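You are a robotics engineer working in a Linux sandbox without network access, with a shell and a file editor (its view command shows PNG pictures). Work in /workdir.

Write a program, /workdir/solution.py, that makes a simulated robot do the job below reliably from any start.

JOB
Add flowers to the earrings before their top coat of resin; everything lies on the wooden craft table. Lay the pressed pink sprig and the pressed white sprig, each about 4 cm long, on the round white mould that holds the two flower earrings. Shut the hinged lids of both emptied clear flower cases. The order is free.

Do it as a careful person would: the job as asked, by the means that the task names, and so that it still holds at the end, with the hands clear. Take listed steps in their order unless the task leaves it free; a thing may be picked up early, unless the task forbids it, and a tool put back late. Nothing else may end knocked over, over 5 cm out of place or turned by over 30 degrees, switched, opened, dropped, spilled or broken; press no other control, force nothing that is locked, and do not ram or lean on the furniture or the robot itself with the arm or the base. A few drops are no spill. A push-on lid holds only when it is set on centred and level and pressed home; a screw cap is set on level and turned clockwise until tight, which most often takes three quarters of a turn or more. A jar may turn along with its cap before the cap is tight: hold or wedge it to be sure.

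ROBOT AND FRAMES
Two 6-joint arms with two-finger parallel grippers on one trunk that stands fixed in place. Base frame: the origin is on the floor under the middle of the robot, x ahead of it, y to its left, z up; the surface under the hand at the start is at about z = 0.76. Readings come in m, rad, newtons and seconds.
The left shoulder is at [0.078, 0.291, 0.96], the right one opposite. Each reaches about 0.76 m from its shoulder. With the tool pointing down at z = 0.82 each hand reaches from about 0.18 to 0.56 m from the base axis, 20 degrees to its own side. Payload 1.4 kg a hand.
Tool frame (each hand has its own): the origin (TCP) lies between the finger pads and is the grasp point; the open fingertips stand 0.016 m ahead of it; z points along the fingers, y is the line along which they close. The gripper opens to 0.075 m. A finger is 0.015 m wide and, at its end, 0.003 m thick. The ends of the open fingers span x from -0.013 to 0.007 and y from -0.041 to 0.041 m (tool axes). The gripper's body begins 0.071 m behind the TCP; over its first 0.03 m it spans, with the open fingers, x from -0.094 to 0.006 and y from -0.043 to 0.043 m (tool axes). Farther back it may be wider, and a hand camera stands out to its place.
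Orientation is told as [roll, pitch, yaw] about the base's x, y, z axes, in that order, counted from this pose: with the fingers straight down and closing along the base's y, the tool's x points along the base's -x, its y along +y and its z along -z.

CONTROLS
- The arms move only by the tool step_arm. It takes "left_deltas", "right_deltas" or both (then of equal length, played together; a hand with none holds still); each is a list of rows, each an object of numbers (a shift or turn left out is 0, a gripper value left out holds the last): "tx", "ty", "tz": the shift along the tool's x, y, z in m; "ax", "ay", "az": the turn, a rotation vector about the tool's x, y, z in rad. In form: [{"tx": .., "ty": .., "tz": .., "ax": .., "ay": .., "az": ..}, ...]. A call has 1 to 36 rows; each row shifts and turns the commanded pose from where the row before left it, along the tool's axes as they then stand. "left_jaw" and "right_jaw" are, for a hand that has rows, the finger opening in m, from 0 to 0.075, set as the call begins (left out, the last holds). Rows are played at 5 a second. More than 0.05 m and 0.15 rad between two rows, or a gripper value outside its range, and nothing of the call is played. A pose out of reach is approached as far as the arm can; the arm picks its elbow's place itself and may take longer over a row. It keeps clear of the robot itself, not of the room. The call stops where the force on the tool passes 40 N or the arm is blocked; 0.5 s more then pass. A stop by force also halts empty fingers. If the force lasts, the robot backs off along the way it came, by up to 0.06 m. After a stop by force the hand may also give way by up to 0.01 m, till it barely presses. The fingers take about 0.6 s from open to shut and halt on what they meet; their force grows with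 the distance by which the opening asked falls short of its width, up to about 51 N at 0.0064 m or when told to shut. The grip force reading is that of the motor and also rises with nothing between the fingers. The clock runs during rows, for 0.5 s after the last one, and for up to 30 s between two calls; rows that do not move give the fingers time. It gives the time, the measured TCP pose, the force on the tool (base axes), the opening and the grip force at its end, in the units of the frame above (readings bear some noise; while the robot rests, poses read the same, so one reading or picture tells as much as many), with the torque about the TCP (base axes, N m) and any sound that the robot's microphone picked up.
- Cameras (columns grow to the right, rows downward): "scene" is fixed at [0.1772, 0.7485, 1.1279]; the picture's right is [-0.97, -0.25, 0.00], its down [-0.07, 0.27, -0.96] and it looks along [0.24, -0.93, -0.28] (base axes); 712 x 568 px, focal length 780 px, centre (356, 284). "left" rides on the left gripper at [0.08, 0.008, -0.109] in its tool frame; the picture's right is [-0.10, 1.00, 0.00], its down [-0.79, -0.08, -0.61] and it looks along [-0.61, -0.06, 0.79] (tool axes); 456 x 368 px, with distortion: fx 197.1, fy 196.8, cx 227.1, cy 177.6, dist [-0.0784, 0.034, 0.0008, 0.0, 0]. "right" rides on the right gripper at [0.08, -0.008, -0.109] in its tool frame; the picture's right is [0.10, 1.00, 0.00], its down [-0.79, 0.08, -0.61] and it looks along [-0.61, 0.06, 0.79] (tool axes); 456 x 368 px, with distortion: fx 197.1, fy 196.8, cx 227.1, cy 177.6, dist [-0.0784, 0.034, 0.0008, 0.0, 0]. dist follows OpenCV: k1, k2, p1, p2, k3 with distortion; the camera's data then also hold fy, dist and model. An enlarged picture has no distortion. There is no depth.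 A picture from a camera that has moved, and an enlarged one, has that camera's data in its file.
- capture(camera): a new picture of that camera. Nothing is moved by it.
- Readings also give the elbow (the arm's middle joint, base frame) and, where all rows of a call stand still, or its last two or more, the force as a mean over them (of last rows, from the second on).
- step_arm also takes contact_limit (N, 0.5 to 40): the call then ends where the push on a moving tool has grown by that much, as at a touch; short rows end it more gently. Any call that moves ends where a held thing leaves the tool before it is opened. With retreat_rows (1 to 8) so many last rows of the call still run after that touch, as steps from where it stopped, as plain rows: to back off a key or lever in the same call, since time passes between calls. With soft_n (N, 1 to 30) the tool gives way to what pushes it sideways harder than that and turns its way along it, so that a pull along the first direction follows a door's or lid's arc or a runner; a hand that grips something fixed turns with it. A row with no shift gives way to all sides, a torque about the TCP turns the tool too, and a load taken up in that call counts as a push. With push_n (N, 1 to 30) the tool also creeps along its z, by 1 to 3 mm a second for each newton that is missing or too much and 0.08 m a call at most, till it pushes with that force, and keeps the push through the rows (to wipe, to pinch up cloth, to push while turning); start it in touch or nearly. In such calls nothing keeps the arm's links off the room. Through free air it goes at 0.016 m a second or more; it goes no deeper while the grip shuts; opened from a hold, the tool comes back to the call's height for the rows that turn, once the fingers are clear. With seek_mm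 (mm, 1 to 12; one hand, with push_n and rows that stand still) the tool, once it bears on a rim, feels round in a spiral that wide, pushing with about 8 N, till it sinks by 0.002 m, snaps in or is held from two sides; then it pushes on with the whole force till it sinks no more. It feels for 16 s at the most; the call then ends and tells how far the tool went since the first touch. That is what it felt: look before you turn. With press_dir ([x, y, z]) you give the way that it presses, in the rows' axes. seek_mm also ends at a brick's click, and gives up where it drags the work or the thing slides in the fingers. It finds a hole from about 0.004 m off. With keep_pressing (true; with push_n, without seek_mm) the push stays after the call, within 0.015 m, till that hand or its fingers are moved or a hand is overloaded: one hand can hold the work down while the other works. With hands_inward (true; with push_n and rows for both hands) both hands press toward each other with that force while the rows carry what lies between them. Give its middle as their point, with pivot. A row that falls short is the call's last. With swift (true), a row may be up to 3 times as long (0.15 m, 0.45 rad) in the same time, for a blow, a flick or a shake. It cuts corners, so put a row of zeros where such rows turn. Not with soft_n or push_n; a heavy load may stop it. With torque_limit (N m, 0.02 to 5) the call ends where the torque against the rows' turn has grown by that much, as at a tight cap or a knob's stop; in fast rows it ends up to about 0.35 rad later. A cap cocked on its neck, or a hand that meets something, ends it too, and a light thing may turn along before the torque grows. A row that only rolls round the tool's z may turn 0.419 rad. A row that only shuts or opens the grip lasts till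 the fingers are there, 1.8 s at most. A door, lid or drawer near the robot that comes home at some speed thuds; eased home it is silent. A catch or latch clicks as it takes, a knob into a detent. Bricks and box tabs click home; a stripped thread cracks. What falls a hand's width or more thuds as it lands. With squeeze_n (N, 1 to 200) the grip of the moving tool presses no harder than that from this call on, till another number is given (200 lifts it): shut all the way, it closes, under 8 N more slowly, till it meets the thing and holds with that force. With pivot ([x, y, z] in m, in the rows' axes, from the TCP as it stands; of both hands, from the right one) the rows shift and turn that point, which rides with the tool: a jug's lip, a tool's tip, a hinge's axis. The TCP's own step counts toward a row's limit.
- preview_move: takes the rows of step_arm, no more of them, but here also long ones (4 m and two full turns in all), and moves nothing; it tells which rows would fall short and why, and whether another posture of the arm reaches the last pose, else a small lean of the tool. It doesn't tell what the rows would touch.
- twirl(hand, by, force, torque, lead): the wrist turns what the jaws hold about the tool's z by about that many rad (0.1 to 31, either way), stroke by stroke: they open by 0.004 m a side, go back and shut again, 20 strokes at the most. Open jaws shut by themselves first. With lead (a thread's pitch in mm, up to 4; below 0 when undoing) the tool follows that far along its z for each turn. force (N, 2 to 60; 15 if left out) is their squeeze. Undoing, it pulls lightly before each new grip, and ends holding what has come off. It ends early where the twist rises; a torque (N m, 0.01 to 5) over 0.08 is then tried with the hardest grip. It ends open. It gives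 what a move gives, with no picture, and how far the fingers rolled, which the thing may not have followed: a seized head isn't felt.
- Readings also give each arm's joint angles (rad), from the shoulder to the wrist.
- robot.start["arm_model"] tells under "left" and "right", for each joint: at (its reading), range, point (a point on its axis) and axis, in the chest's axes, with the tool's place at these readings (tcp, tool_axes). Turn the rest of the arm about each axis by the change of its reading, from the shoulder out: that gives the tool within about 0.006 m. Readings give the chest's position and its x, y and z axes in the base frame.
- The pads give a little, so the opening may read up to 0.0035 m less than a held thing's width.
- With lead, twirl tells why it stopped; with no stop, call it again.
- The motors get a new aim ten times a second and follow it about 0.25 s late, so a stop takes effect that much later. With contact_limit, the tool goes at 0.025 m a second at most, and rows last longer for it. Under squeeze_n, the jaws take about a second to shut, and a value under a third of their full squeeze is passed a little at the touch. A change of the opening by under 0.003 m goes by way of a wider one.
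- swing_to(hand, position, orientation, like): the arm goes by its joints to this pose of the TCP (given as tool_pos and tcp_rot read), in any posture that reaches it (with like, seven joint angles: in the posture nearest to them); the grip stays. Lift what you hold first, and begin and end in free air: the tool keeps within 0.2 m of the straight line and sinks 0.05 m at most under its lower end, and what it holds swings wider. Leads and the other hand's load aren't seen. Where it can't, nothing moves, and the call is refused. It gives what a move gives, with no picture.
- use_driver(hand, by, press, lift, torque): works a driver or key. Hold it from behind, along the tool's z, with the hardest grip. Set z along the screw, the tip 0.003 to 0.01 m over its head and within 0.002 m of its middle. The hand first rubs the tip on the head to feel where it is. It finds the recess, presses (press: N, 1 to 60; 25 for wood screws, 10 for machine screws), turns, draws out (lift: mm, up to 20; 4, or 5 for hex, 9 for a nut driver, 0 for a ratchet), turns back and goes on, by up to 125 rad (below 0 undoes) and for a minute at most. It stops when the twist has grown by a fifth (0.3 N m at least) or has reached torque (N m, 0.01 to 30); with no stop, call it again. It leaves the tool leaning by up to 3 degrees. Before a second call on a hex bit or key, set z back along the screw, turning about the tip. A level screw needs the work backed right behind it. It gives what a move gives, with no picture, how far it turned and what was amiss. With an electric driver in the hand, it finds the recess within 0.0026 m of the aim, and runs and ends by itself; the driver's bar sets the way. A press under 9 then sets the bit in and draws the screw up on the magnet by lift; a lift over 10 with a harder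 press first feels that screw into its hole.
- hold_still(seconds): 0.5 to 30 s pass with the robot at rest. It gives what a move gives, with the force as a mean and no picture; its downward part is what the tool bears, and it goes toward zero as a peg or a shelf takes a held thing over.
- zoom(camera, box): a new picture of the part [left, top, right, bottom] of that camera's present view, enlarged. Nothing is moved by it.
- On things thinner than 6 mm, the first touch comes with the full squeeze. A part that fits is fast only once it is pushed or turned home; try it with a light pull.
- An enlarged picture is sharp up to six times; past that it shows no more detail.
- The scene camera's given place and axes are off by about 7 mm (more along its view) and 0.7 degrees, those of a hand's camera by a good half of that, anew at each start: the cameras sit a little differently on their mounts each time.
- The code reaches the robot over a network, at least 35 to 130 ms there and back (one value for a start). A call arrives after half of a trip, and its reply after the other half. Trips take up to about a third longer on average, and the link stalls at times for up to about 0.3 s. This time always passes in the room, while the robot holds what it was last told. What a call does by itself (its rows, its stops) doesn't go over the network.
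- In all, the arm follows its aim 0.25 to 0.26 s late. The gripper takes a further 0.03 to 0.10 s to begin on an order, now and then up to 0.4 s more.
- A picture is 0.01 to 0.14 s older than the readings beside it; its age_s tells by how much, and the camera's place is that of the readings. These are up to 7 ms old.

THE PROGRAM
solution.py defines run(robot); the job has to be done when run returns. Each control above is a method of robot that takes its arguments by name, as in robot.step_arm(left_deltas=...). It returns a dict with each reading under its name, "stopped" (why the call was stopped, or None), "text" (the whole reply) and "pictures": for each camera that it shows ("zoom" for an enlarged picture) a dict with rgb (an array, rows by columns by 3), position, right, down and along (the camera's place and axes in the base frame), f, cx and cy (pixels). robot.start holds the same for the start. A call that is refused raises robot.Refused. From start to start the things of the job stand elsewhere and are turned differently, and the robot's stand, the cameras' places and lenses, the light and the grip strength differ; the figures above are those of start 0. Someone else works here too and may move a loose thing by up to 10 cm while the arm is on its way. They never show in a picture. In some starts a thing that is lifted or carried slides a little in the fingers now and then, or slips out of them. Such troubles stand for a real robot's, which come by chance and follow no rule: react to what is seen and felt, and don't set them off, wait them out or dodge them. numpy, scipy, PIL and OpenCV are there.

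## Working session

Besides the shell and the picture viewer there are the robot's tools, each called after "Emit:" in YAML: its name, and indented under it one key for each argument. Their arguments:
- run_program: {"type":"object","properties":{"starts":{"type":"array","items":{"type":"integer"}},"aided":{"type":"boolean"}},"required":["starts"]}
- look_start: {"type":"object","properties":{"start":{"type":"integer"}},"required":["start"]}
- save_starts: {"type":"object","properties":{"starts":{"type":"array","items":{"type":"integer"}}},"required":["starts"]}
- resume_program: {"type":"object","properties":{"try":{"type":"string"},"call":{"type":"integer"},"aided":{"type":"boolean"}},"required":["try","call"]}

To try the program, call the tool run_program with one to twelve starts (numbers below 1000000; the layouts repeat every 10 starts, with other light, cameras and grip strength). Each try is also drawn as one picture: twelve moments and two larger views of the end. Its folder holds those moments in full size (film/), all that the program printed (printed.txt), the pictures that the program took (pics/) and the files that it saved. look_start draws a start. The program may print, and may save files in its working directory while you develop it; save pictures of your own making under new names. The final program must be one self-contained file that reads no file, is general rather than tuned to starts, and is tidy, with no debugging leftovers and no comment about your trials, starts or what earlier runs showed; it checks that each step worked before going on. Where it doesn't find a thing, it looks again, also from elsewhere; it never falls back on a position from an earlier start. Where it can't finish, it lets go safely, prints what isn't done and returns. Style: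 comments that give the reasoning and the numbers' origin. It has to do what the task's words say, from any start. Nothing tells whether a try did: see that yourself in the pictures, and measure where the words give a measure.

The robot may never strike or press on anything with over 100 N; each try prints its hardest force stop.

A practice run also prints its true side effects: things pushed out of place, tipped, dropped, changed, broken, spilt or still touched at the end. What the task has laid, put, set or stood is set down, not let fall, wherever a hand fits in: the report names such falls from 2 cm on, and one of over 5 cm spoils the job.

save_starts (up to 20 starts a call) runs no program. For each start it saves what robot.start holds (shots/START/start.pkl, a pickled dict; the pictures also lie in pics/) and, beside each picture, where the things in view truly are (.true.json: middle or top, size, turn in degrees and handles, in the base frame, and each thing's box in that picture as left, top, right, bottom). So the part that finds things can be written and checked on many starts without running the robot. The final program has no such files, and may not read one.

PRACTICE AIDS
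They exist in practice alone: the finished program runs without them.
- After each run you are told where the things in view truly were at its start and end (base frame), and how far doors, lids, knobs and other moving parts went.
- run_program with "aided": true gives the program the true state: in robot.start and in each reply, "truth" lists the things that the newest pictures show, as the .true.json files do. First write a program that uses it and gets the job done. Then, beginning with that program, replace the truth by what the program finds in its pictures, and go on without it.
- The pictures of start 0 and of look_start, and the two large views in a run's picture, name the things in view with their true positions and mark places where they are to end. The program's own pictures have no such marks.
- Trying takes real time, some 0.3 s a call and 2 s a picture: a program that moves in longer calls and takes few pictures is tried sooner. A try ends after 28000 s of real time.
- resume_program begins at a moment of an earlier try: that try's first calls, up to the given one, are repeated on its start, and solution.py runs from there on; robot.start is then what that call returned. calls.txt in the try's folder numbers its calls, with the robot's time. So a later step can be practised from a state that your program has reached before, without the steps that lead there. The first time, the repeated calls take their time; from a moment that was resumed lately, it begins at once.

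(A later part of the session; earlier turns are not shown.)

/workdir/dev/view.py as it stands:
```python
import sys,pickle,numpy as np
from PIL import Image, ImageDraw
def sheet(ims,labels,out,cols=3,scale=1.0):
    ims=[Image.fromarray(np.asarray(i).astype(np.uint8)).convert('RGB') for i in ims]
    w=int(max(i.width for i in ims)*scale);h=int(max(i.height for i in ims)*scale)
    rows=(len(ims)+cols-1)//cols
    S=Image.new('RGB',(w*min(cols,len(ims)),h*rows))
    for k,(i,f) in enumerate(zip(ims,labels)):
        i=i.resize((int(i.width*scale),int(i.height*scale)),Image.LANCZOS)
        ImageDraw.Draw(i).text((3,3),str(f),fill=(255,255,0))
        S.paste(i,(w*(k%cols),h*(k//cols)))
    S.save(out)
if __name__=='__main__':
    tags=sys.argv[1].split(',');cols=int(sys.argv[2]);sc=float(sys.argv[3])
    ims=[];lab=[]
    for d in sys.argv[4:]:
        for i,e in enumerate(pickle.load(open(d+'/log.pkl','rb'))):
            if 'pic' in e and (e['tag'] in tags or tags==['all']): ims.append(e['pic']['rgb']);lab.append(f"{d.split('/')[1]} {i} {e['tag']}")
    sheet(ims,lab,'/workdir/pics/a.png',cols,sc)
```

Emit:
run_program:
  starts: [110500,220511,330522,440533,550544,660555,770566,880577,990588,123459,234565,345671]

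```text
start 110500: the program ran to its end; ended at 163 s after 129 calls; force stops 0; side effects: none; picture: runs/030_start110500/film.png
truly, at the start (base frame, m): pressed sprig middle [0.289, -0.282, 0.761], turned -4.0 degrees; round silicone mould middle [0.5, -0.3, 0.765], turned -90.0 degrees; pressed sprig middle [0.441, -0.214, 0.761], turned 122.0 degrees; pink flower case lid middle [0.49, 0.105, 0.803], turned to 110.0 degrees (shut 0.0, open 125.0); white flower case lid middle [0.485, 0.205, 0.803], turned to 110.0 degrees (shut 0.0, open 125.0); white flower case middle [0.445, 0.205, 0.767], turned -90.0 degrees; pink flower case middle [0.45, 0.105, 0.767], turned -90.0 degrees; teardrop mould middle [0.48, 0.31, 0.764], turned -90.0 degrees; flower dish middle [0.455, -0.005, 0.767], turned -90.0 degrees; tweezers middle [0.47, -0.078, 0.764], turned 7.0 degrees; tweezer leaf middle [0.461, -0.074, 0.764], turned to -0.0 degrees (shut 0.0, open 5.0); agate palette middle [0.507, -0.219, 0.763], turned -90.0 degrees; silicone spatula middle [0.581, 0.317, 0.764], turned -20.0 degrees; flower earring middle [0.505, -0.282, 0.769], turned -90.0 degrees; flower earring middle [0.502, -0.318, 0.769], turned -90.0 degrees; thirty second key middle [0.698, 0.132, 0.847], slid to -0.0 (shut 0.0, open 0.002)
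truly, at the end (base frame, m): pressed sprig middle [0.489, -0.311, 0.772], turned -42.0 degrees; round silicone mould middle [0.5, -0.3, 0.765], turned -90.0 degrees; pressed sprig middle [0.504, -0.286, 0.772], turned 168.0 degrees; pink flower case lid middle [0.439, 0.103, 0.775], turned to -0.0 degrees (shut 0.0, open 125.0); white flower case lid middle [0.439, 0.205, 0.775], turned to -0.0 degrees (shut 0.0, open 125.0); white flower case middle [0.44, 0.205, 0.767], turned -90.0 degrees; teardrop mould middle [0.48, 0.31, 0.764], turned -90.0 degrees; flower earring middle [0.502, -0.318, 0.769], turned -90.0 degrees; flower earring middle [0.505, -0.282, 0.769], turned -90.0 degrees; agate palette middle [0.507, -0.219, 0.763], turned -90.0 degrees; pink flower case middle [0.44, 0.103, 0.767], turned -90.0 degrees; nozzle collar middle [0.565, -0.301, 0.779], turned 48.0 degrees; silicone spatula middle [0.581, 0.317, 0.764], turned -20.0 degrees; tweezers middle [0.47, -0.078, 0.764], turned 7.0 degrees; tweezer leaf middle [0.461, -0.074, 0.764], turned to -0.0 degrees (shut 0.0, open 5.0); finished ring middle [0.465, -0.557, 0.765], turned -70.0 degrees
truly, parts that move: pink flower case lid turns from 0 (shut) to 125 (open) degrees: 110 at the start, -0 to 110 on the way, -0 at the end; white flower case lid turns from 0 (shut) to 125 (open) degrees: 110 at the start, -0 to 110 on the way, -0 at the end; tweezer leaf turns from 0 (shut) to 5 (open) degrees: -0 at the start, -0 to -0 on the way, -0 at the end; thirty second key slides from 0 (shut) to 2 (open) mm: -0 at the start, -0 to -0 on the way, -0 at the end; sixty second key slides from 0 (shut) to 2 (open) mm: -0 at the start, -0 to -0 on the way, -0 at the end; two minute key slides from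 0 (shut) to 2 (open) mm: -0 at the start, -0 to -0 on the way, -0 at the end; lamp drawer slides from 0 (shut) to 125 (open) mm: 0 at the start, 0 to 0 on the way, 0 at the end; stop key slides from 0 (shut) to 2 (open) mm: -0 at the start, -0 to -0 on the way, -0 at the end
Done.

start 220511: the program ran to its end; ended at 187 s after 156 calls; force stops 0; side effects: none; picture: runs/030_start220511/film.png
truly, at the start (base frame, m): pressed sprig middle [0.222, -0.086, 0.761], turned -98.0 degrees; round silicone mould middle [0.5, -0.25, 0.765], turned -90.0 degrees; pressed sprig middle [0.383, -0.168, 0.761], turned 21.0 degrees; pink flower case lid middle [0.49, 0.155, 0.803], turned to 110.0 degrees (shut 0.0, open 125.0); white flower case lid middle [0.485, 0.255, 0.803], turned to 110.0 degrees (shut 0.0, open 125.0); tweezer leaf middle [0.461, -0.024, 0.764], turned to -0.0 degrees (shut 0.0, open 5.0); tweezers middle [0.47, -0.028, 0.764], turned 7.0 degrees; flower dish middle [0.455, 0.045, 0.767], turned -90.0 degrees; white flower case middle [0.445, 0.255, 0.767], turned -90.0 degrees; pink flower case middle [0.45, 0.155, 0.767], turned -90.0 degrees; teardrop mould middle [0.48, 0.36, 0.764], turned -90.0 degrees; agate palette middle [0.507, -0.169, 0.763], turned -90.0 degrees; flower earring middle [0.505, -0.232, 0.769], turned -90.0 degrees; flower earring middle [0.502, -0.268, 0.769], turned -90.0 degrees; silicone spatula middle [0.581, 0.367, 0.764], turned -20.0 degrees; nozzle collar middle [0.565, -0.251, 0.779], turned 48.0 degrees
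truly, at the end (base frame, m): pressed sprig middle [0.499, -0.235, 0.772], turned 173.0 degrees; round silicone mould middle [0.5, -0.25, 0.765], turned -90.0 degrees; pressed sprig middle [0.494, -0.262, 0.772], turned -20.0 degrees; pink flower case lid middle [0.445, 0.155, 0.775], turned to -0.0 degrees (shut 0.0, open 125.0); white flower case lid middle [0.44, 0.255, 0.775], turned to -0.0 degrees (shut 0.0, open 125.0); white flower case middle [0.442, 0.255, 0.767], turned -91.0 degrees; pointed cap middle [0.47, -0.415, 0.784], turned -90.0 degrees; teardrop mould middle [0.48, 0.36, 0.764], turned -90.0 degrees; flower earring middle [0.502, -0.268, 0.769], turned -90.0 degrees; flower earring middle [0.505, -0.232, 0.769], turned -90.0 degrees; pink flower case middle [0.446, 0.155, 0.767], turned -90.0 degrees; agate palette middle [0.507, -0.169, 0.763], turned -90.0 degrees; finished ring middle [0.465, -0.507, 0.765], turned -70.0 degrees; nozzle collar middle [0.565, -0.251, 0.779], turned 48.0 degrees; trinket dish middle [0.465, -0.525, 0.767], turned -90.0 degrees; finished ring middle [0.464, -0.542, 0.765], turned -10.0 degrees
truly, parts that move: pink flower case lid turns from 0 (shut) to 125 (open) degrees: 110 at the start, -0 to 110 on the way, -0 at the end; white flower case lid turns from 0 (shut) to 125 (open) degrees: 110 at the start, -0 to 110 on the way, -0 at the end; tweezer leaf turns from 0 (shut) to 5 (open) degrees: -0 at the start, -0 to -0 on the way, -0 at the end; thirty second key slides from 0 (shut) to 2 (open) mm: -0 at the start, -0 to -0 on the way, -0 at the end; sixty second key slides from 0 (shut) to 2 (open) mm: -0 at the start, -0 to -0 on the way, -0 at the end; two minute key slides from 0 (shut) to 2 (open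) mm: -0 at the start, -0 to -0 on the way, -0 at the end; lamp drawer slides from 0 (shut) to 125 (open) mm: 0 at the start, 0 to 0 on the way, 0 at the end; stop key slides from 0 (shut) to 2 (open) mm: -0 at the start, -0 to -0 on the way, -0 at the end
Done.

start 330522: the program ran to its end; ended at 173 s after 149 calls; force stops 0; side effects: none; picture: runs/030_start330522/film.png
truly, at the start (base frame, m): pressed sprig middle [0.317, -0.283, 0.761], turned -140.0 degrees; round silicone mould middle [0.5, -0.3, 0.765], turned -90.0 degrees; pressed sprig middle [0.361, -0.273, 0.761], turned 5.0 degrees; pink flower case lid middle [0.49, 0.105, 0.803], turned to 110.0 degrees (shut 0.0, open 125.0); white flower case lid middle [0.485, 0.205, 0.803], turned to 110.0 degrees (shut 0.0, open 125.0); pink flower case middle [0.45, 0.105, 0.767], turned -90.0 degrees; tweezers middle [0.47, -0.078, 0.764], turned 7.0 degrees; tweezer leaf middle [0.461, -0.074, 0.764], turned to -0.0 degrees (shut 0.0, open 5.0); white flower case middle [0.445, 0.205, 0.767], turned -90.0 degrees; flower dish middle [0.455, -0.005, 0.767], turned -90.0 degrees; agate palette middle [0.507, -0.219, 0.763], turned -90.0 degrees; flower earring middle [0.505, -0.282, 0.769], turned -90.0 degrees; flower earring middle [0.502, -0.318, 0.769], turned -90.0 degrees; teardrop mould middle [0.48, 0.31, 0.764], turned -90.0 degrees; nozzle collar middle [0.565, -0.301, 0.779], turned 48.0 degrees; silicone spatula middle [0.581, 0.317, 0.764], turned -20.0 degrees
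truly, at the end (base frame, m): pressed sprig middle [0.502, -0.288, 0.772], turned -177.0 degrees; round silicone mould middle [0.5, -0.3, 0.765], turned -90.0 degrees; pressed sprig middle [0.499, -0.311, 0.772], turned -20.0 degrees; pink flower case lid middle [0.444, 0.104, 0.775], turned to -0.0 degrees (shut 0.0, open 125.0); white flower case lid middle [0.439, 0.205, 0.775], turned to -0.0 degrees (shut 0.0, open 125.0); white flower case middle [0.44, 0.205, 0.767], turned -90.0 degrees; flower earring middle [0.502, -0.318, 0.769], turned -90.0 degrees; flower earring middle [0.505, -0.282, 0.769], turned -90.0 degrees; teardrop mould middle [0.48, 0.31, 0.764], turned -90.0 degrees; pointed cap middle [0.47, -0.465, 0.784], turned -90.0 degrees; agate palette middle [0.507, -0.219, 0.763], turned -90.0 degrees; nozzle collar middle [0.565, -0.301, 0.779], turned 48.0 degrees; pink flower case middle [0.445, 0.104, 0.767], turned -90.0 degrees; tweezers middle [0.47, -0.078, 0.764], turned 7.0 degrees; tweezer leaf middle [0.461, -0.074, 0.764], turned to -0.0 degrees (shut 0.0, open 5.0); finished ring middle [0.465, -0.557, 0.765], turned -70.0 degrees
truly, parts that move: pink flower case lid turns from 0 (shut) to 125 (open) degrees: 110 at the start, -0 to 110 on the way, -0 at the end; white flower case lid turns from 0 (shut) to 125 (open) degrees: 110 at the start, -0 to 110 on the way, -0 at the end; tweezer leaf turns from 0 (shut) to 5 (open) degrees: -0 at the start, -0 to -0 on the way, -0 at the end; thirty second key slides from 0 (shut) to 2 (open) mm: -0 at the start, -0 to -0 on the way, -0 at the end; sixty second key slides from 0 (shut) to 2 (open) mm: -0 at the start, -0 to -0 on the way, -0 at the end; two minute key slides from 0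 (shut) to 2 (open) mm: -0 at the start, -0 to -0 on the way, -0 at the end; lamp drawer slides from 0 (shut) to 125 (open) mm: 0 at the start, 0 to 0 on the way, 0 at the end; stop key slides from 0 (shut) to 2 (open) mm: -0 at the start, -0 to -0 on the way, -0 at the end
Done.

start 440533: the program ran to its end; ended at 165 s after 125 calls; force stops 0; side effects: none; picture: runs/030_start440533/film.png
truly, at the start (base frame, m): pressed sprig middle [0.384, -0.294, 0.761], turned 103.0 degrees; round silicone mould middle [0.5, -0.35, 0.765], turned -90.0 degrees; pressed sprig middle [0.271, -0.189, 0.761], turned 137.0 degrees; pink flower case lid middle [0.49, 0.055, 0.803], turned to 110.0 degrees (shut 0.0, open 125.0); white flower case lid middle [0.485, 0.155, 0.803], turned to 110.0 degrees (shut 0.0, open 125.0); white flower case middle [0.445, 0.155, 0.767], turned -90.0 degrees; tweezer leaf middle [0.461, -0.124, 0.764], turned to -0.0 degrees (shut 0.0, open 5.0); tweezers middle [0.47, -0.128, 0.764], turned 7.0 degrees; pink flower case middle [0.45, 0.055, 0.767], turned -90.0 degrees; flower dish middle [0.455, -0.055, 0.767], turned -90.0 degrees; teardrop mould middle [0.48, 0.26, 0.764], turned -90.0 degrees; agate palette middle [0.507, -0.269, 0.763], turned -90.0 degrees; flower earring middle [0.505, -0.332, 0.769], turned -90.0 degrees; flower earring middle [0.502, -0.368, 0.769], turned -90.0 degrees; silicone spatula middle [0.581, 0.267, 0.764], turned -20.0 degrees; nozzle collar middle [0.565, -0.351, 0.779], turned 48.0 degrees
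truly, at the end (base frame, m): pressed sprig middle [0.498, -0.363, 0.772], turned 175.0 degrees; round silicone mould middle [0.5, -0.35, 0.765], turned -90.0 degrees; pressed sprig middle [0.506, -0.34, 0.772], turned 160.0 degrees; pink flower case lid middle [0.443, 0.054, 0.775], turned to -0.0 degrees (shut 0.0, open 125.0); white flower case lid middle [0.437, 0.154, 0.775], turned to -0.0 degrees (shut 0.0, open 125.0); flower earring middle [0.505, -0.332, 0.769], turned -90.0 degrees; flower earring middle [0.502, -0.368, 0.769], turned -90.0 degrees; teardrop mould middle [0.48, 0.26, 0.764], turned -90.0 degrees; agate palette middle [0.507, -0.269, 0.763], turned -90.0 degrees; white flower case middle [0.439, 0.154, 0.767], turned -90.0 degrees; pointed cap middle [0.47, -0.515, 0.784], turned -90.0 degrees; tweezers middle [0.47, -0.128, 0.764], turned 7.0 degrees; tweezer leaf middle [0.461, -0.124, 0.764], turned to -0.0 degrees (shut 0.0, open 5.0); nozzle collar middle [0.565, -0.351, 0.779], turned 48.0 degrees; silicone spatula middle [0.581, 0.267, 0.764], turned -20.0 degrees; flower dish middle [0.455, -0.055, 0.767], turned -90.0 degrees
truly, parts that move: pink flower case lid turns from 0 (shut) to 125 (open) degrees: 110 at the start, -0 to 110 on the way, -0 at the end; white flower case lid turns from 0 (shut) to 125 (open) degrees: 110 at the start, -0 to 110 on the way, -0 at the end; tweezer leaf turns from 0 (shut) to 5 (open) degrees: -0 at the start, -0 to -0 on the way, -0 at the end; thirty second key slides from 0 (shut) to 2 (open) mm: -0 at the start, -0 to -0 on the way, -0 at the end; sixty second key slides from 0 (shut) to 2 (open) mm: -0 at the start, -0 to -0 on the way, -0 at the end; two minute key slides from 0 (shut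) to 2 (open) mm: -0 at the start, -0 to -0 on the way, -0 at the end; lamp drawer slides from 0 (shut) to 125 (open) mm: 0 at the start, 0 to 0 on the way, 0 at the end
Done.

start 550544: the program ran to its end; ended at 164 s after 127 calls; force stops 0; side effects: none; picture: runs/030_start550544/film.png
truly, at the start (base frame, m): pressed sprig middle [0.43, -0.211, 0.761], turned -176.0 degrees; round silicone mould middle [0.5, -0.3, 0.765], turned -90.0 degrees; pressed sprig middle [0.224, -0.187, 0.761], turned -177.0 degrees; pink flower case lid middle [0.49, 0.105, 0.803], turned to 110.0 degrees (shut 0.0, open 125.0); white flower case lid middle [0.485, 0.205, 0.803], turned to 110.0 degrees (shut 0.0, open 125.0); pointed cap middle [0.47, -0.465, 0.784], turned -90.0 degrees; finished ring middle [0.465, -0.557, 0.765], turned -70.0 degrees; trinket dish middle [0.465, -0.575, 0.767], turned -90.0 degrees; finished ring middle [0.464, -0.592, 0.765], turned -10.0 degrees; white flower case middle [0.445, 0.205, 0.767], turned -90.0 degrees; pink flower case middle [0.45, 0.105, 0.767], turned -90.0 degrees; torch button middle [0.422, -0.685, 0.773], slid to -0.0 (shut 0.0, open 0.002); curing torch middle [0.47, -0.685, 0.773], turned 0.0 degrees; mixing cup middle [0.57, -0.535, 0.78], turned -90.0 degrees; flower dish middle [0.455, -0.005, 0.767], turned -90.0 degrees; flower earring middle [0.502, -0.318, 0.769], turned -90.0 degrees
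truly, at the end (base frame, m): pressed sprig middle [0.505, -0.309, 0.772], turned -156.0 degrees; round silicone mould middle [0.5, -0.3, 0.765], turned -90.0 degrees; pressed sprig middle [0.499, -0.286, 0.772], turned -176.0 degrees; pink flower case lid middle [0.444, 0.104, 0.775], turned to -0.0 degrees (shut 0.0, open 125.0); white flower case lid middle [0.44, 0.204, 0.775], turned to -0.0 degrees (shut 0.0, open 125.0); teardrop mould middle [0.48, 0.31, 0.764], turned -90.0 degrees; white flower case middle [0.441, 0.204, 0.767], turned -90.0 degrees; flower earring middle [0.502, -0.318, 0.769], turned -90.0 degrees; flower earring middle [0.505, -0.282, 0.769], turned -90.0 degrees; pointed cap middle [0.47, -0.465, 0.784], turned -90.0 degrees; agate palette middle [0.507, -0.219, 0.763], turned -90.0 degrees; pink flower case middle [0.445, 0.104, 0.767], turned -90.0 degrees; silicone spatula middle [0.581, 0.317, 0.764], turned -20.0 degrees; nozzle collar middle [0.565, -0.301, 0.779], turned 48.0 degrees; tweezers middle [0.47, -0.078, 0.764], turned 7.0 degrees; tweezer leaf middle [0.461, -0.074, 0.764], turned to -0.0 degrees (shut 0.0, open 5.0)
truly, parts that move: pink flower case lid turns from 0 (shut) to 125 (open) degrees: 110 at the start, -0 to 110 on the way, -0 at the end; white flower case lid turns from 0 (shut) to 125 (open) degrees: 110 at the start, -0 to 110 on the way, -0 at the end; torch button slides from 0 (shut) to 2 (open) mm: -0 at the start, -0 to -0 on the way, -0 at the end; tweezer leaf turns from 0 (shut) to 5 (open) degrees: -0 at the start, -0 to -0 on the way, -0 at the end; thirty second key slides from 0 (shut) to 2 (open) mm: -0 at the start, -0 to -0 on the way, -0 at the end; sixty second key slides from 0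 (shut) to 2 (open) mm: -0 at the start, -0 to -0 on the way, -0 at the end; two minute key slides from 0 (shut) to 2 (open) mm: -0 at the start, -0 to -0 on the way, -0 at the end; stop key slides from 0 (shut) to 2 (open) mm: -0 at the start, -0 to -0 on the way, -0 at the end
Done.

start 660555: the program ran to its end; ended at 177 s after 128 calls; force stops 0; side effects: none; picture: runs/030_start660555/film.png
truly, at the start (base frame, m): pressed sprig middle [0.415, -0.008, 0.761], turned -43.0 degrees; round silicone mould middle [0.55, -0.25, 0.765], turned -90.0 degrees; pressed sprig middle [0.468, -0.242, 0.761], turned -81.0 degrees; pink flower case lid middle [0.54, 0.155, 0.803], turned to 110.0 degrees (shut 0.0, open 125.0); white flower case lid middle [0.535, 0.255, 0.803], turned to 110.0 degrees (shut 0.0, open 125.0); pointed cap middle [0.52, -0.415, 0.784], turned -90.0 degrees; white flower case middle [0.495, 0.255, 0.767], turned -90.0 degrees; finished ring middle [0.515, -0.507, 0.765], turned -70.0 degrees; trinket dish middle [0.515, -0.525, 0.767], turned -90.0 degrees; pink flower case middle [0.5, 0.155, 0.767], turned -90.0 degrees; finished ring middle [0.514, -0.542, 0.765], turned -10.0 degrees; torch button middle [0.472, -0.635, 0.773], slid to -0.0 (shut 0.0, open 0.002); teardrop mould middle [0.53, 0.36, 0.764], turned -90.0 degrees; curing torch middle [0.52, -0.635, 0.773], turned 0.0 degrees; flower dish middle [0.505, 0.045, 0.767], turned -90.0 degrees; flower earring middle [0.552, -0.268, 0.769], turned -90.0 degrees
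truly, at the end (base frame, m): pressed sprig middle [0.534, -0.251, 0.772], turned -82.0 degrees; round silicone mould middle [0.55, -0.25, 0.765], turned -90.0 degrees; pressed sprig middle [0.565, -0.253, 0.772], turned -96.0 degrees; pink flower case lid middle [0.49, 0.156, 0.775], turned to -0.0 degrees (shut 0.0, open 125.0); white flower case lid middle [0.489, 0.255, 0.775], turned to -0.0 degrees (shut 0.0, open 125.0); white flower case middle [0.49, 0.255, 0.767], turned -90.0 degrees; pointed cap middle [0.52, -0.415, 0.784], turned -90.0 degrees; teardrop mould middle [0.53, 0.36, 0.764], turned -90.0 degrees; flower earring middle [0.552, -0.268, 0.769], turned -90.0 degrees; pink flower case middle [0.492, 0.156, 0.767], turned -90.0 degrees; flower earring middle [0.555, -0.232, 0.769], turned -90.0 degrees; finished ring middle [0.515, -0.507, 0.765], turned -70.0 degrees; agate palette middle [0.557, -0.169, 0.763], turned -90.0 degrees; trinket dish middle [0.515, -0.525, 0.767], turned -90.0 degrees; finished ring middle [0.514, -0.542, 0.765], turned -10.0 degrees; nozzle collar middle [0.615, -0.251, 0.779], turned 48.0 degrees
truly, parts that move: pink flower case lid turns from 0 (shut) to 125 (open) degrees: 110 at the start, -0 to 110 on the way, -0 at the end; white flower case lid turns from 0 (shut) to 125 (open) degrees: 110 at the start, -0 to 110 on the way, -0 at the end; torch button slides from 0 (shut) to 2 (open) mm: -0 at the start, -0 to -0 on the way, -0 at the end; tweezer leaf turns from 0 (shut) to 5 (open) degrees: -0 at the start, -0 to -0 on the way, -0 at the end; thirty second key slides from 0 (shut) to 2 (open) mm: -0 at the start, -0 to -0 on the way, -0 at the end; sixty second key slides from 0 (shut) to 2 (open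) mm: -0 at the start, -0 to -0 on the way, -0 at the end; two minute key slides from 0 (shut) to 2 (open) mm: -0 at the start, -0 to -0 on the way, -0 at the end; lamp drawer slides from 0 (shut) to 125 (open) mm: 0 at the start, 0 to 0 on the way, 0 at the end
Done.

start 770566: the program ran to its end; ended at 176 s after 129 calls; force stops 0; side effects: none; picture: runs/030_start770566/film.png
truly, at the start (base frame, m): pressed sprig middle [0.297, -0.184, 0.761], turned 72.0 degrees; round silicone mould middle [0.55, -0.3, 0.765], turned -90.0 degrees; pressed sprig middle [0.378, -0.285, 0.761], turned -101.0 degrees; pink flower case lid middle [0.54, 0.105, 0.803], turned to 110.0 degrees (shut 0.0, open 125.0); white flower case lid middle [0.535, 0.205, 0.803], turned to 110.0 degrees (shut 0.0, open 125.0); white flower case middle [0.495, 0.205, 0.767], turned -90.0 degrees; pink flower case middle [0.5, 0.105, 0.767], turned -90.0 degrees; tweezers middle [0.52, -0.078, 0.764], turned 7.0 degrees; tweezer leaf middle [0.511, -0.074, 0.764], turned to -0.0 degrees (shut 0.0, open 5.0); agate palette middle [0.557, -0.219, 0.763], turned -90.0 degrees; teardrop mould middle [0.53, 0.31, 0.764], turned -90.0 degrees; flower earring middle [0.555, -0.282, 0.769], turned -90.0 degrees; flower dish middle [0.505, -0.005, 0.767], turned -90.0 degrees; flower earring middle [0.552, -0.318, 0.769], turned -90.0 degrees; nozzle collar middle [0.615, -0.301, 0.779], turned 48.0 degrees; silicone spatula middle [0.631, 0.317, 0.764], turned -20.0 degrees
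truly, at the end (base frame, m): pressed sprig middle [0.542, -0.299, 0.772], turned 92.0 degrees; round silicone mould middle [0.551, -0.3, 0.765], turned -91.0 degrees; pressed sprig middle [0.566, -0.296, 0.772], turned -73.0 degrees; pink flower case lid middle [0.492, 0.105, 0.775], turned to -0.0 degrees (shut 0.0, open 125.0); white flower case lid middle [0.489, 0.204, 0.775], turned to -0.0 degrees (shut 0.0, open 125.0); white flower case middle [0.49, 0.204, 0.767], turned -90.0 degrees; teardrop mould middle [0.53, 0.31, 0.764], turned -90.0 degrees; flower earring middle [0.552, -0.319, 0.769], turned -91.0 degrees; flower earring middle [0.556, -0.283, 0.769], turned -91.0 degrees; agate palette middle [0.557, -0.219, 0.763], turned -90.0 degrees; pink flower case middle [0.493, 0.105, 0.767], turned -90.0 degrees; tweezers middle [0.52, -0.078, 0.764], turned 7.0 degrees; nozzle collar middle [0.615, -0.301, 0.779], turned 48.0 degrees; tweezer leaf middle [0.511, -0.074, 0.764], turned to -0.0 degrees (shut 0.0, open 5.0); finished ring middle [0.515, -0.557, 0.765], turned -70.0 degrees; silicone spatula middle [0.631, 0.317, 0.764], turned -20.0 degrees
truly, parts that move: pink flower case lid turns from 0 (shut) to 125 (open) degrees: 110 at the start, -0 to 110 on the way, -0 at the end; white flower case lid turns from 0 (shut) to 125 (open) degrees: 110 at the start, -0 to 110 on the way, -0 at the end; tweezer leaf turns from 0 (shut) to 5 (open) degrees: -0 at the start, -0 to -0 on the way, -0 at the end; thirty second key slides from 0 (shut) to 2 (open) mm: -0 at the start, -0 to -0 on the way, -0 at the end; sixty second key slides from 0 (shut) to 2 (open) mm: -0 at the start, -0 to -0 on the way, -0 at the end; two minute key slides from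 0 (shut) to 2 (open) mm: -0 at the start, -0 to -0 on the way, -0 at the end; lamp drawer slides from 0 (shut) to 125 (open) mm: 0 at the start, 0 to 0 on the way, 0 at the end; stop key slides from 0 (shut) to 2 (open) mm: -0 at the start, -0 to -0 on the way, -0 at the end
Done.

start 880577: the program ran to its end; ended at 168 s after 128 calls; force stops 0; side effects: none; picture: runs/030_start880577/film.png
truly, at the start (base frame, m): pressed sprig middle [0.426, -0.19, 0.761], turned -159.0 degrees; round silicone mould middle [0.5, -0.3, 0.765], turned -90.0 degrees; pressed sprig middle [0.288, -0.402, 0.761], turned -85.0 degrees; pink flower case lid middle [0.49, 0.105, 0.803], turned to 110.0 degrees (shut 0.0, open 125.0); white flower case lid middle [0.485, 0.205, 0.803], turned to 110.0 degrees (shut 0.0, open 125.0); tweezers middle [0.47, -0.078, 0.764], turned 7.0 degrees; tweezer leaf middle [0.461, -0.074, 0.764], turned to -0.0 degrees (shut 0.0, open 5.0); pink flower case middle [0.45, 0.105, 0.767], turned -90.0 degrees; agate palette middle [0.507, -0.219, 0.763], turned -90.0 degrees; white flower case middle [0.445, 0.205, 0.767], turned -90.0 degrees; flower dish middle [0.455, -0.005, 0.767], turned -90.0 degrees; flower earring middle [0.505, -0.282, 0.769], turned -90.0 degrees; flower earring middle [0.502, -0.318, 0.769], turned -90.0 degrees; nozzle collar middle [0.565, -0.301, 0.779], turned 48.0 degrees; teardrop mould middle [0.48, 0.31, 0.764], turned -90.0 degrees; resin bottle middle [0.618, -0.348, 0.78], turned 48.0 degrees
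truly, at the end (base frame, m): pressed sprig middle [0.5, -0.289, 0.772], turned -177.0 degrees; round silicone mould middle [0.5, -0.304, 0.765], turned -89.0 degrees; pressed sprig middle [0.499, -0.317, 0.772], turned -13.0 degrees; pink flower case lid middle [0.444, 0.104, 0.775], turned to -0.0 degrees (shut 0.0, open 125.0); white flower case lid middle [0.439, 0.205, 0.775], turned to -0.0 degrees (shut 0.0, open 125.0); white flower case middle [0.44, 0.205, 0.767], turned -90.0 degrees; flower earring middle [0.502, -0.322, 0.769], turned -89.0 degrees; teardrop mould middle [0.48, 0.31, 0.764], turned -90.0 degrees; flower earring middle [0.504, -0.286, 0.769], turned -89.0 degrees; pointed cap middle [0.47, -0.465, 0.784], turned -90.0 degrees; agate palette middle [0.507, -0.219, 0.763], turned -90.0 degrees; nozzle collar middle [0.565, -0.301, 0.779], turned 48.0 degrees; pink flower case middle [0.445, 0.104, 0.767], turned -91.0 degrees; tweezers middle [0.47, -0.078, 0.764], turned 7.0 degrees; tweezer leaf middle [0.461, -0.074, 0.764], turned to -0.0 degrees (shut 0.0, open 5.0); finished ring middle [0.465, -0.557, 0.765], turned -70.0 degrees
truly, parts that move: pink flower case lid turns from 0 (shut) to 125 (open) degrees: 110 at the start, -0 to 110 on the way, -0 at the end; white flower case lid turns from 0 (shut) to 125 (open) degrees: 110 at the start, -0 to 110 on the way, -0 at the end; tweezer leaf turns from 0 (shut) to 5 (open) degrees: -0 at the start, -0 to -0 on the way, -0 at the end; thirty second key slides from 0 (shut) to 2 (open) mm: -0 at the start, -0 to -0 on the way, -0 at the end; sixty second key slides from 0 (shut) to 2 (open) mm: -0 at the start, -0 to -0 on the way, -0 at the end; two minute key slides from 0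 (shut) to 2 (open) mm: -0 at the start, -0 to -0 on the way, -0 at the end; lamp drawer slides from 0 (shut) to 125 (open) mm: 0 at the start, 0 to 0 on the way, 0 at the end; stop key slides from 0 (shut) to 2 (open) mm: -0 at the start, -0 to -0 on the way, -0 at the end
Done.

start 990588: the program ran to its end; ended at 181 s after 144 calls; force stops 0; side effects: none; picture: runs/030_start990588/film.png
truly, at the start (base frame, m): pressed sprig middle [0.306, -0.152, 0.761], turned 121.0 degrees; round silicone mould middle [0.5, -0.3, 0.765], turned -90.0 degrees; pressed sprig middle [0.374, -0.134, 0.761], turned 153.0 degrees; pink flower case lid middle [0.49, 0.105, 0.803], turned to 110.0 degrees (shut 0.0, open 125.0); white flower case lid middle [0.485, 0.205, 0.803], turned to 110.0 degrees (shut 0.0, open 125.0); white flower case middle [0.445, 0.205, 0.767], turned -90.0 degrees; pink flower case middle [0.45, 0.105, 0.767], turned -90.0 degrees; tweezers middle [0.47, -0.078, 0.764], turned 7.0 degrees; tweezer leaf middle [0.461, -0.074, 0.764], turned to -0.0 degrees (shut 0.0, open 5.0); flower dish middle [0.455, -0.005, 0.767], turned -90.0 degrees; teardrop mould middle [0.48, 0.31, 0.764], turned -90.0 degrees; agate palette middle [0.507, -0.219, 0.763], turned -90.0 degrees; flower earring middle [0.505, -0.282, 0.769], turned -90.0 degrees; silicone spatula middle [0.581, 0.317, 0.764], turned -20.0 degrees; flower earring middle [0.502, -0.318, 0.769], turned -90.0 degrees; thirty second key middle [0.698, 0.132, 0.847], slid to -0.0 (shut 0.0, open 0.002)
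truly, at the end (base frame, m): pressed sprig middle [0.497, -0.287, 0.772], turned -178.0 degrees; round silicone mould middle [0.5, -0.3, 0.765], turned -90.0 degrees; pressed sprig middle [0.501, -0.315, 0.772], turned -178.0 degrees; pink flower case lid middle [0.444, 0.105, 0.775], turned to -0.0 degrees (shut 0.0, open 125.0); white flower case lid middle [0.441, 0.205, 0.775], turned to -0.0 degrees (shut 0.0, open 125.0); teardrop mould middle [0.48, 0.31, 0.764], turned -90.0 degrees; white flower case middle [0.442, 0.205, 0.767], turned -89.0 degrees; flower earring middle [0.502, -0.318, 0.769], turned -90.0 degrees; pointed cap middle [0.47, -0.465, 0.784], turned -90.0 degrees; flower earring middle [0.505, -0.282, 0.769], turned -90.0 degrees; pink flower case middle [0.445, 0.105, 0.767], turned -90.0 degrees; agate palette middle [0.507, -0.219, 0.763], turned -90.0 degrees; silicone spatula middle [0.581, 0.317, 0.764], turned -20.0 degrees; nozzle collar middle [0.565, -0.301, 0.779], turned 48.0 degrees; tweezers middle [0.47, -0.078, 0.764], turned 7.0 degrees; finished ring middle [0.465, -0.557, 0.765], turned -70.0 degrees
truly, parts that move: pink flower case lid turns from 0 (shut) to 125 (open) degrees: 110 at the start, -0 to 110 on the way, -0 at the end; white flower case lid turns from 0 (shut) to 125 (open) degrees: 110 at the start, -0 to 110 on the way, -0 at the end; tweezer leaf turns from 0 (shut) to 5 (open) degrees: -0 at the start, -0 to -0 on the way, -0 at the end; thirty second key slides from 0 (shut) to 2 (open) mm: -0 at the start, -0 to -0 on the way, -0 at the end; sixty second key slides from 0 (shut) to 2 (open) mm: -0 at the start, -0 to -0 on the way, -0 at the end; two minute key slides from 0 (shut) to 2 (open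) mm: -0 at the start, -0 to -0 on the way, -0 at the end; lamp drawer slides from 0 (shut) to 125 (open) mm: 0 at the start, 0 to 0 on the way, 0 at the end; stop key slides from 0 (shut) to 2 (open) mm: -0 at the start, -0 to -0 on the way, -0 at the end
Done.

start 123459: the program ran to its end; ended at 183 s after 144 calls; force stops 0; side effects: none; picture: runs/030_start123459/film.png
truly, at the start (base frame, m): pressed sprig middle [0.401, -0.273, 0.761], turned 150.0 degrees; round silicone mould middle [0.55, -0.25, 0.765], turned -90.0 degrees; pressed sprig middle [0.254, -0.178, 0.761], turned -1.0 degrees; pink flower case lid middle [0.54, 0.155, 0.803], turned to 110.0 degrees (shut 0.0, open 125.0); white flower case lid middle [0.535, 0.255, 0.803], turned to 110.0 degrees (shut 0.0, open 125.0); pink flower case middle [0.5, 0.155, 0.767], turned -90.0 degrees; white flower case middle [0.495, 0.255, 0.767], turned -90.0 degrees; flower dish middle [0.505, 0.045, 0.767], turned -90.0 degrees; pointed cap middle [0.52, -0.415, 0.784], turned -90.0 degrees; finished ring middle [0.515, -0.507, 0.765], turned -70.0 degrees; trinket dish middle [0.515, -0.525, 0.767], turned -90.0 degrees; finished ring middle [0.514, -0.542, 0.765], turned -10.0 degrees; tweezer leaf middle [0.511, -0.024, 0.764], turned to -0.0 degrees (shut 0.0, open 5.0); tweezers middle [0.52, -0.028, 0.764], turned 7.0 degrees; torch button middle [0.472, -0.635, 0.773], slid to -0.0 (shut 0.0, open 0.002); teardrop mould middle [0.53, 0.36, 0.764], turned -90.0 degrees
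truly, at the end (base frame, m): pressed sprig middle [0.566, -0.252, 0.772], turned 86.0 degrees; round silicone mould middle [0.551, -0.25, 0.765], turned -90.0 degrees; pressed sprig middle [0.54, -0.256, 0.772], turned -65.0 degrees; pink flower case lid middle [0.494, 0.155, 0.775], turned to -0.0 degrees (shut 0.0, open 125.0); white flower case lid middle [0.488, 0.255, 0.775], turned to -0.0 degrees (shut 0.0, open 125.0); white flower case middle [0.489, 0.255, 0.767], turned -90.0 degrees; pointed cap middle [0.52, -0.415, 0.784], turned -90.0 degrees; teardrop mould middle [0.53, 0.36, 0.764], turned -90.0 degrees; flower earring middle [0.552, -0.268, 0.769], turned -90.0 degrees; pink flower case middle [0.495, 0.155, 0.767], turned -89.0 degrees; flower earring middle [0.555, -0.232, 0.769], turned -90.0 degrees; trinket dish middle [0.515, -0.525, 0.767], turned -90.0 degrees; agate palette middle [0.557, -0.169, 0.763], turned -90.0 degrees; finished ring middle [0.514, -0.542, 0.765], turned -10.0 degrees; nozzle collar middle [0.615, -0.251, 0.779], turned 48.0 degrees; silicone spatula middle [0.631, 0.367, 0.764], turned -20.0 degrees
truly, parts that move: pink flower case lid turns from 0 (shut) to 125 (open) degrees: 110 at the start, -0 to 110 on the way, -0 at the end; white flower case lid turns from 0 (shut) to 125 (open) degrees: 110 at the start, -0 to 110 on the way, -0 at the end; tweezer leaf turns from 0 (shut) to 5 (open) degrees: -0 at the start, -0 to -0 on the way, -0 at the end; torch button slides from 0 (shut) to 2 (open) mm: -0 at the start, -0 to -0 on the way, -0 at the end; two minute key slides from 0 (shut) to 2 (open) mm: -0 at the start, -0 to -0 on the way, -0 at the end; lamp drawer slides from 0 (shut) to 125 (open) mm: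 0 at the start, 0 to 0 on the way, 0 at the end; thirty second key slides from 0 (shut) to 2 (open) mm: -0 at the start, -0 to -0 on the way, -0 at the end; sixty second key slides from 0 (shut) to 2 (open) mm: -0 at the start, -0 to -0 on the way, -0 at the end
Done.

start 234565: the program ran to its end; ended at 196 s after 146 calls; force stops 0; side effects: none; picture: runs/030_start234565/film.png
truly, at the start (base frame, m): pressed sprig middle [0.415, -0.008, 0.761], turned -43.0 degrees; round silicone mould middle [0.55, -0.25, 0.765], turned -90.0 degrees; pressed sprig middle [0.468, -0.242, 0.761], turned -81.0 degrees; pink flower case lid middle [0.54, 0.155, 0.803], turned to 110.0 degrees (shut 0.0, open 125.0); white flower case lid middle [0.535, 0.255, 0.803], turned to 110.0 degrees (shut 0.0, open 125.0); tweezers middle [0.52, -0.028, 0.764], turned 7.0 degrees; tweezer leaf middle [0.511, -0.024, 0.764], turned to -0.0 degrees (shut 0.0, open 5.0); white flower case middle [0.495, 0.255, 0.767], turned -90.0 degrees; pink flower case middle [0.5, 0.155, 0.767], turned -90.0 degrees; flower dish middle [0.505, 0.045, 0.767], turned -90.0 degrees; agate palette middle [0.557, -0.169, 0.763], turned -90.0 degrees; teardrop mould middle [0.53, 0.36, 0.764], turned -90.0 degrees; flower earring middle [0.555, -0.232, 0.769], turned -90.0 degrees; flower earring middle [0.552, -0.268, 0.769], turned -90.0 degrees; nozzle collar middle [0.615, -0.251, 0.779], turned 48.0 degrees; silicone spatula middle [0.631, 0.367, 0.764], turned -20.0 degrees
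truly, at the end (base frame, m): pressed sprig middle [0.542, -0.255, 0.772], turned -78.0 degrees; round silicone mould middle [0.551, -0.249, 0.765], turned -90.0 degrees; pressed sprig middle [0.563, -0.243, 0.772], turned -65.0 degrees; pink flower case lid middle [0.491, 0.156, 0.775], turned to -0.0 degrees (shut 0.0, open 125.0); white flower case lid middle [0.489, 0.255, 0.775], turned to -0.0 degrees (shut 0.0, open 125.0); white flower case middle [0.49, 0.255, 0.767], turned -90.0 degrees; pointed cap middle [0.52, -0.415, 0.784], turned -90.0 degrees; teardrop mould middle [0.53, 0.36, 0.764], turned -90.0 degrees; flower earring middle [0.553, -0.267, 0.769], turned -90.0 degrees; pink flower case middle [0.492, 0.156, 0.767], turned -90.0 degrees; flower earring middle [0.556, -0.232, 0.769], turned -90.0 degrees; finished ring middle [0.515, -0.507, 0.765], turned -70.0 degrees; agate palette middle [0.557, -0.169, 0.763], turned -90.0 degrees; trinket dish middle [0.515, -0.525, 0.767], turned -90.0 degrees; finished ring middle [0.514, -0.542, 0.765], turned -10.0 degrees; nozzle collar middle [0.615, -0.251, 0.779], turned 48.0 degrees
truly, parts that move: pink flower case lid turns from 0 (shut) to 125 (open) degrees: 110 at the start, -0 to 110 on the way, -0 at the end; white flower case lid turns from 0 (shut) to 125 (open) degrees: 110 at the start, -0 to 110 on the way, -0 at the end; tweezer leaf turns from 0 (shut) to 5 (open) degrees: -0 at the start, -0 to -0 on the way, -0 at the end; thirty second key slides from 0 (shut) to 2 (open) mm: -0 at the start, -0 to -0 on the way, -0 at the end; sixty second key slides from 0 (shut) to 2 (open) mm: -0 at the start, -0 to -0 on the way, -0 at the end; two minute key slides from 0 (shut) to 2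 (open) mm: -0 at the start, -0 to -0 on the way, -0 at the end; lamp drawer slides from 0 (shut) to 125 (open) mm: 0 at the start, 0 to 0 on the way, 0 at the end; stop key slides from 0 (shut) to 2 (open) mm: -0 at the start, -0 to -0 on the way, -0 at the end
Done.

start 345671: the program ran to its end; ended at 223 s after 180 calls; force stops 0; side effects: none; picture: runs/030_start345671/film.png
truly, at the start (base frame, m): pressed sprig middle [0.222, -0.086, 0.761], turned -98.0 degrees; round silicone mould middle [0.5, -0.25, 0.765], turned -90.0 degrees; pressed sprig middle [0.383, -0.168, 0.761], turned 21.0 degrees; pink flower case lid middle [0.49, 0.155, 0.803], turned to 110.0 degrees (shut 0.0, open 125.0); white flower case lid middle [0.485, 0.255, 0.803], turned to 110.0 degrees (shut 0.0, open 125.0); white flower case middle [0.445, 0.255, 0.767], turned -90.0 degrees; teardrop mould middle [0.48, 0.36, 0.764], turned -90.0 degrees; tweezers middle [0.47, -0.028, 0.764], turned 7.0 degrees; tweezer leaf middle [0.461, -0.024, 0.764], turned to -0.0 degrees (shut 0.0, open 5.0); pink flower case middle [0.45, 0.155, 0.767], turned -90.0 degrees; flower dish middle [0.455, 0.045, 0.767], turned -90.0 degrees; agate palette middle [0.507, -0.169, 0.763], turned -90.0 degrees; flower earring middle [0.505, -0.232, 0.769], turned -90.0 degrees; silicone spatula middle [0.581, 0.367, 0.764], turned -20.0 degrees; flower earring middle [0.502, -0.268, 0.769], turned -90.0 degrees; nozzle collar middle [0.565, -0.251, 0.779], turned 48.0 degrees
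truly, at the end (base frame, m): pressed sprig middle [0.496, -0.237, 0.772], turned -170.0 degrees; round silicone mould middle [0.5, -0.25, 0.765], turned -90.0 degrees; pressed sprig middle [0.495, -0.263, 0.772], turned -21.0 degrees; pink flower case lid middle [0.446, 0.154, 0.775], turned to -0.0 degrees (shut 0.0, open 125.0); white flower case lid middle [0.441, 0.254, 0.775], turned to -0.0 degrees (shut 0.0, open 125.0); white flower case middle [0.442, 0.254, 0.767], turned -90.0 degrees; pointed cap middle [0.47, -0.415, 0.784], turned -90.0 degrees; teardrop mould middle [0.48, 0.36, 0.764], turned -90.0 degrees; flower earring middle [0.502, -0.268, 0.769], turned -90.0 degrees; flower earring middle [0.505, -0.232, 0.769], turned -90.0 degrees; pink flower case middle [0.447, 0.154, 0.767], turned -90.0 degrees; finished ring middle [0.465, -0.507, 0.765], turned -70.0 degrees; agate palette middle [0.507, -0.169, 0.763], turned -90.0 degrees; trinket dish middle [0.465, -0.525, 0.767], turned -90.0 degrees; nozzle collar middle [0.565, -0.251, 0.779], turned 48.0 degrees; finished ring middle [0.464, -0.542, 0.765], turned -10.0 degrees
truly, parts that move: pink flower case lid turns from 0 (shut) to 125 (open) degrees: 110 at the start, -0 to 110 on the way, -0 at the end; white flower case lid turns from 0 (shut) to 125 (open) degrees: 110 at the start, -0 to 110 on the way, -0 at the end; tweezer leaf turns from 0 (shut) to 5 (open) degrees: -0 at the start, -0 to -0 on the way, -0 at the end; thirty second key slides from 0 (shut) to 2 (open) mm: -0 at the start, -0 to -0 on the way, -0 at the end; sixty second key slides from 0 (shut) to 2 (open) mm: -0 at the start, -0 to -0 on the way, -0 at the end; lamp drawer slides from 0 (shut) to 125 (open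) mm: 0 at the start, 0 to 0 on the way, 0 at the end
Done.
```

View /workdir/runs/030_start345671/film.png

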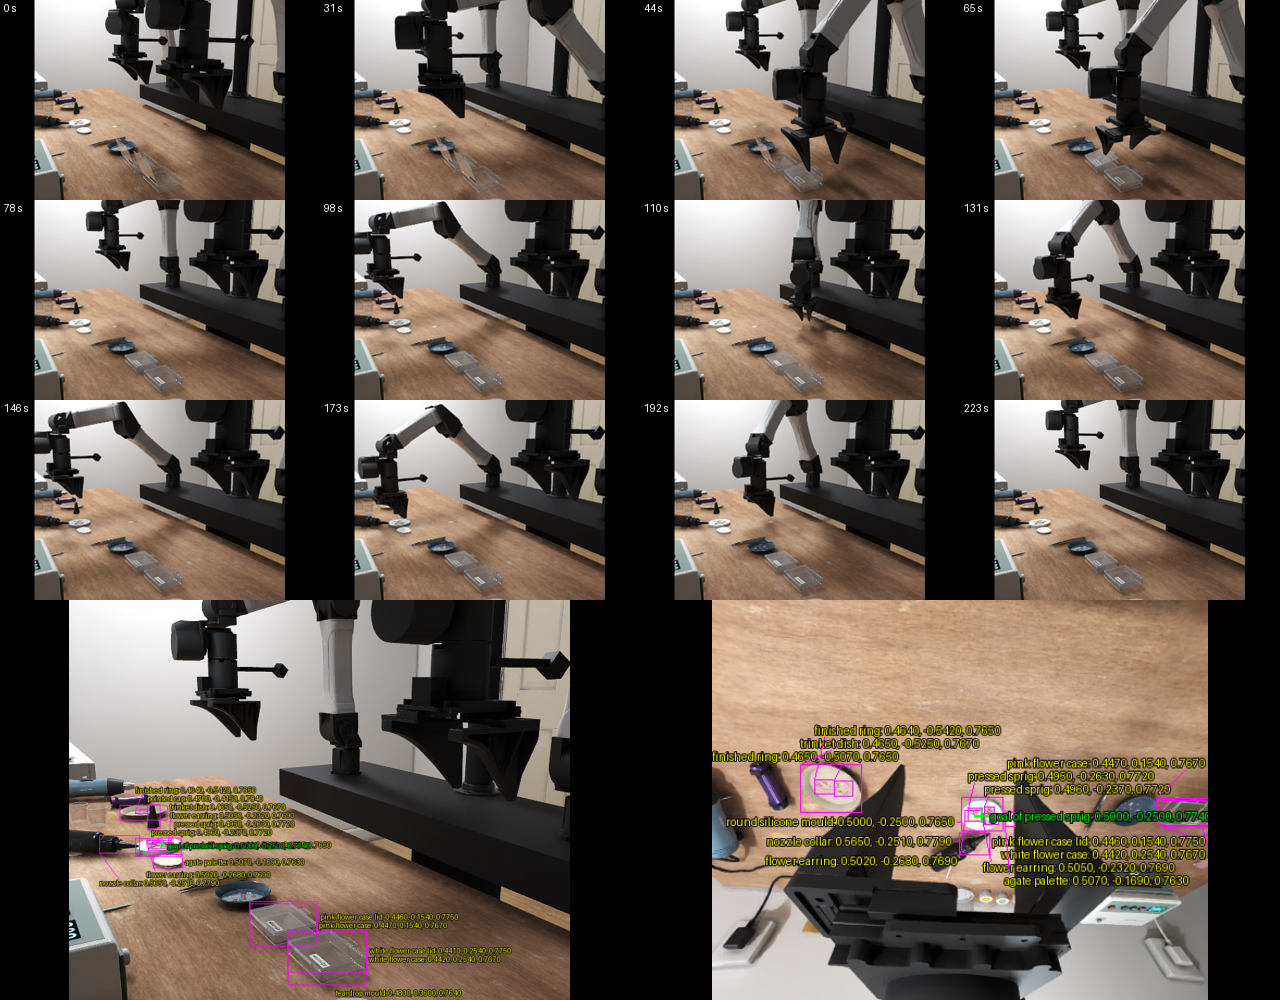

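```bash
cd /workdir; ls runs/030_start345671 runs/030_start345671/pics | tr '\n' ' ' | cut -c1-500; echo; for d in runs/030_*; do echo -n "${d:14} "; awk '{c=substr($4,1,1); if(NF>4) c="!"c; printf "%s", c}' $d/calls.txt | cut -c62-; awk 'NF>4' $d/calls.txt | cut -c1-160; done
```

```text
runs/030_start345671: calls.txt film film.png pics printed.txt solution.py  runs/030_start345671/pics: 000_left.json 000_left.png 000_right.json 000_right.png 000_scene.json 000_scene.png 003_left.json 003_left.png 004_zoom.json 004_zoom.png 007_left.json 007_left.png 008_zoom.json 008_zoom.png 010_left.json 010_left.png 011_zoom.json 011_zoom.png 014_left.json 014_left.png 016_left.json 016_left.png 018_left.json 018_left.png 021_zoom.json 021_zoom.png 022_left.json 022_left.png 024_zoom.json 0

110500 cszczszcpsszsssssssssspszsssssssszczszcpsszsssssssssspszsssssssszczs
123459 scszczszcpsszssszczszcpsszssssssssspszsssssssszczszcszcpsszssssssssspszsssssssszczs
220511 scszczszcppppppppssssssssssssszczszcpsszsssssssssspszsssssssszczszcpsszssssssssspszsssssssszczs
234565 scszczszcpsszsssssssssspszsssssssszczszcpsszssszczszcszcpsszsssssssssspszsssssssszczs
330522 scszczszcpsszssssssssspszsssssssszczszcpsszssszczszcszcszcpsszsssssssssspszssssssssszczs
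345671 scszczszcppppppppssssssssssssszczszcpsszssssssssssszczszcpsszssssssssspszsssssssszczszcszcpsszsssssssssspszsssssssszczs
440533 szczszcpsszssssssssspszssssssszczszcpsszssssssssspszsssssssszczs
550544 cszczszcpsszssssssssspszsssssssszczszcpssssssssssspszssssssssszczs
660555 cszczszcpsszssssssssspszsssssssszczszcpsszsssssssssspszsssssssszczs
770566 cszczszcpsszsssssssssspszsssssssszczszcpsszsssssssssspszsssssssszczs
880577 scszczszcpsszssssssssspszsssssssszczszcpsszssssssssspszsssssssszczs
990588 cszczszcpsszssszczszcpsszsssssssssspszsssssssszczszcszcpsszssssssssspszsssssssszczs
```

```bash
cd /workdir; cat > dev/t26.py <<'E'
import sys,glob,re,cv2
sys.path.insert(0,'dev')
from view import sheet
from PIL import Image
import numpy as np
def im(d,n): return cv2.resize(np.array(Image.open(glob.glob(f'{d}/pics/{n:03d}_*.png')[0]).convert('RGB')),(456,370),interpolation=cv2.INTER_AREA)
A=[];la=[];B=[];lb=[]
for d in sorted(glob.glob('runs/030_*')):
    s=''.join(l.split()[3][0] for l in open(d+'/calls.txt'))
    A.append(im(d,s.rindex('z')+1));la.append(d[14:])
    # approaches not followed by a lay
    for m in re.finditer(r'zcpssz(s+)zcz',s):
        a=m.start()+1
        later=[k.start()+1 for k in re.finditer(r'zcpssz',s)][-1]
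        B+=[im(d,a),im(d,a+5),im(d,later+1)];lb+=[f'{d[14:]} {a} look',f'{a+5} near, then {len(m[1])} moves',f'{later+1} found again']
sheet(A,la,'pics/a.png',4,0.65);sheet(B,lb,'pics/b.png',6,0.55)
E
python3 dev/t26.py; sed -n 96,125p runs/030_start345671/calls.txt | tr '\n' '|'
```

```text
96 126.7 s zoom|97 126.8 s capture|98 127.4 s preview_move|99 128.3 s step_arm|100 129.7 s step_arm|101 129.9 s zoom|102 131.1 s step_arm|103 132.0 s step_arm|104 133.4 s step_arm|105 134.8 s step_arm|106 136.3 s step_arm|107 137.5 s step_arm|108 138.5 s step_arm|109 140.2 s step_arm|110 141.7 s step_arm|111 144.1 s step_arm|112 146.1 s step_arm|113 146.3 s zoom|114 146.4 s capture|115 146.6 s zoom|116 149.7 s step_arm|117 149.9 s zoom|118 150.0 s capture|119 150.4 s preview_move|120 151.9 s step_arm|121 153.3 s step_arm|122 153.4 s zoom|123 154.7 s step_arm|124 155.5 s step_arm|125 156.9 s step_arm|Traceback (most recent call last):
  File "/workdir/dev/t26.py", line 10, in <module>
    A.append(im(d,s.rindex('z')+1));la.append(d[14:])
             ~~^^^^^^^^^^^^^^^^^^^
  File "/workdir/dev/t26.py", line 6, in im
    def im(d,n): return cv2.resize(np.array(Image.open(glob.glob(f'{d}/pics/{n:03d}_*.png')[0]).convert('RGB')),(456,370),interpolation=cv2.INTER_AREA)
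                                                       ~~~~~~~~~~~~~~~~~~~~~~~~~~~~~~~~~~~~^^^
IndexError: list index out of range
```

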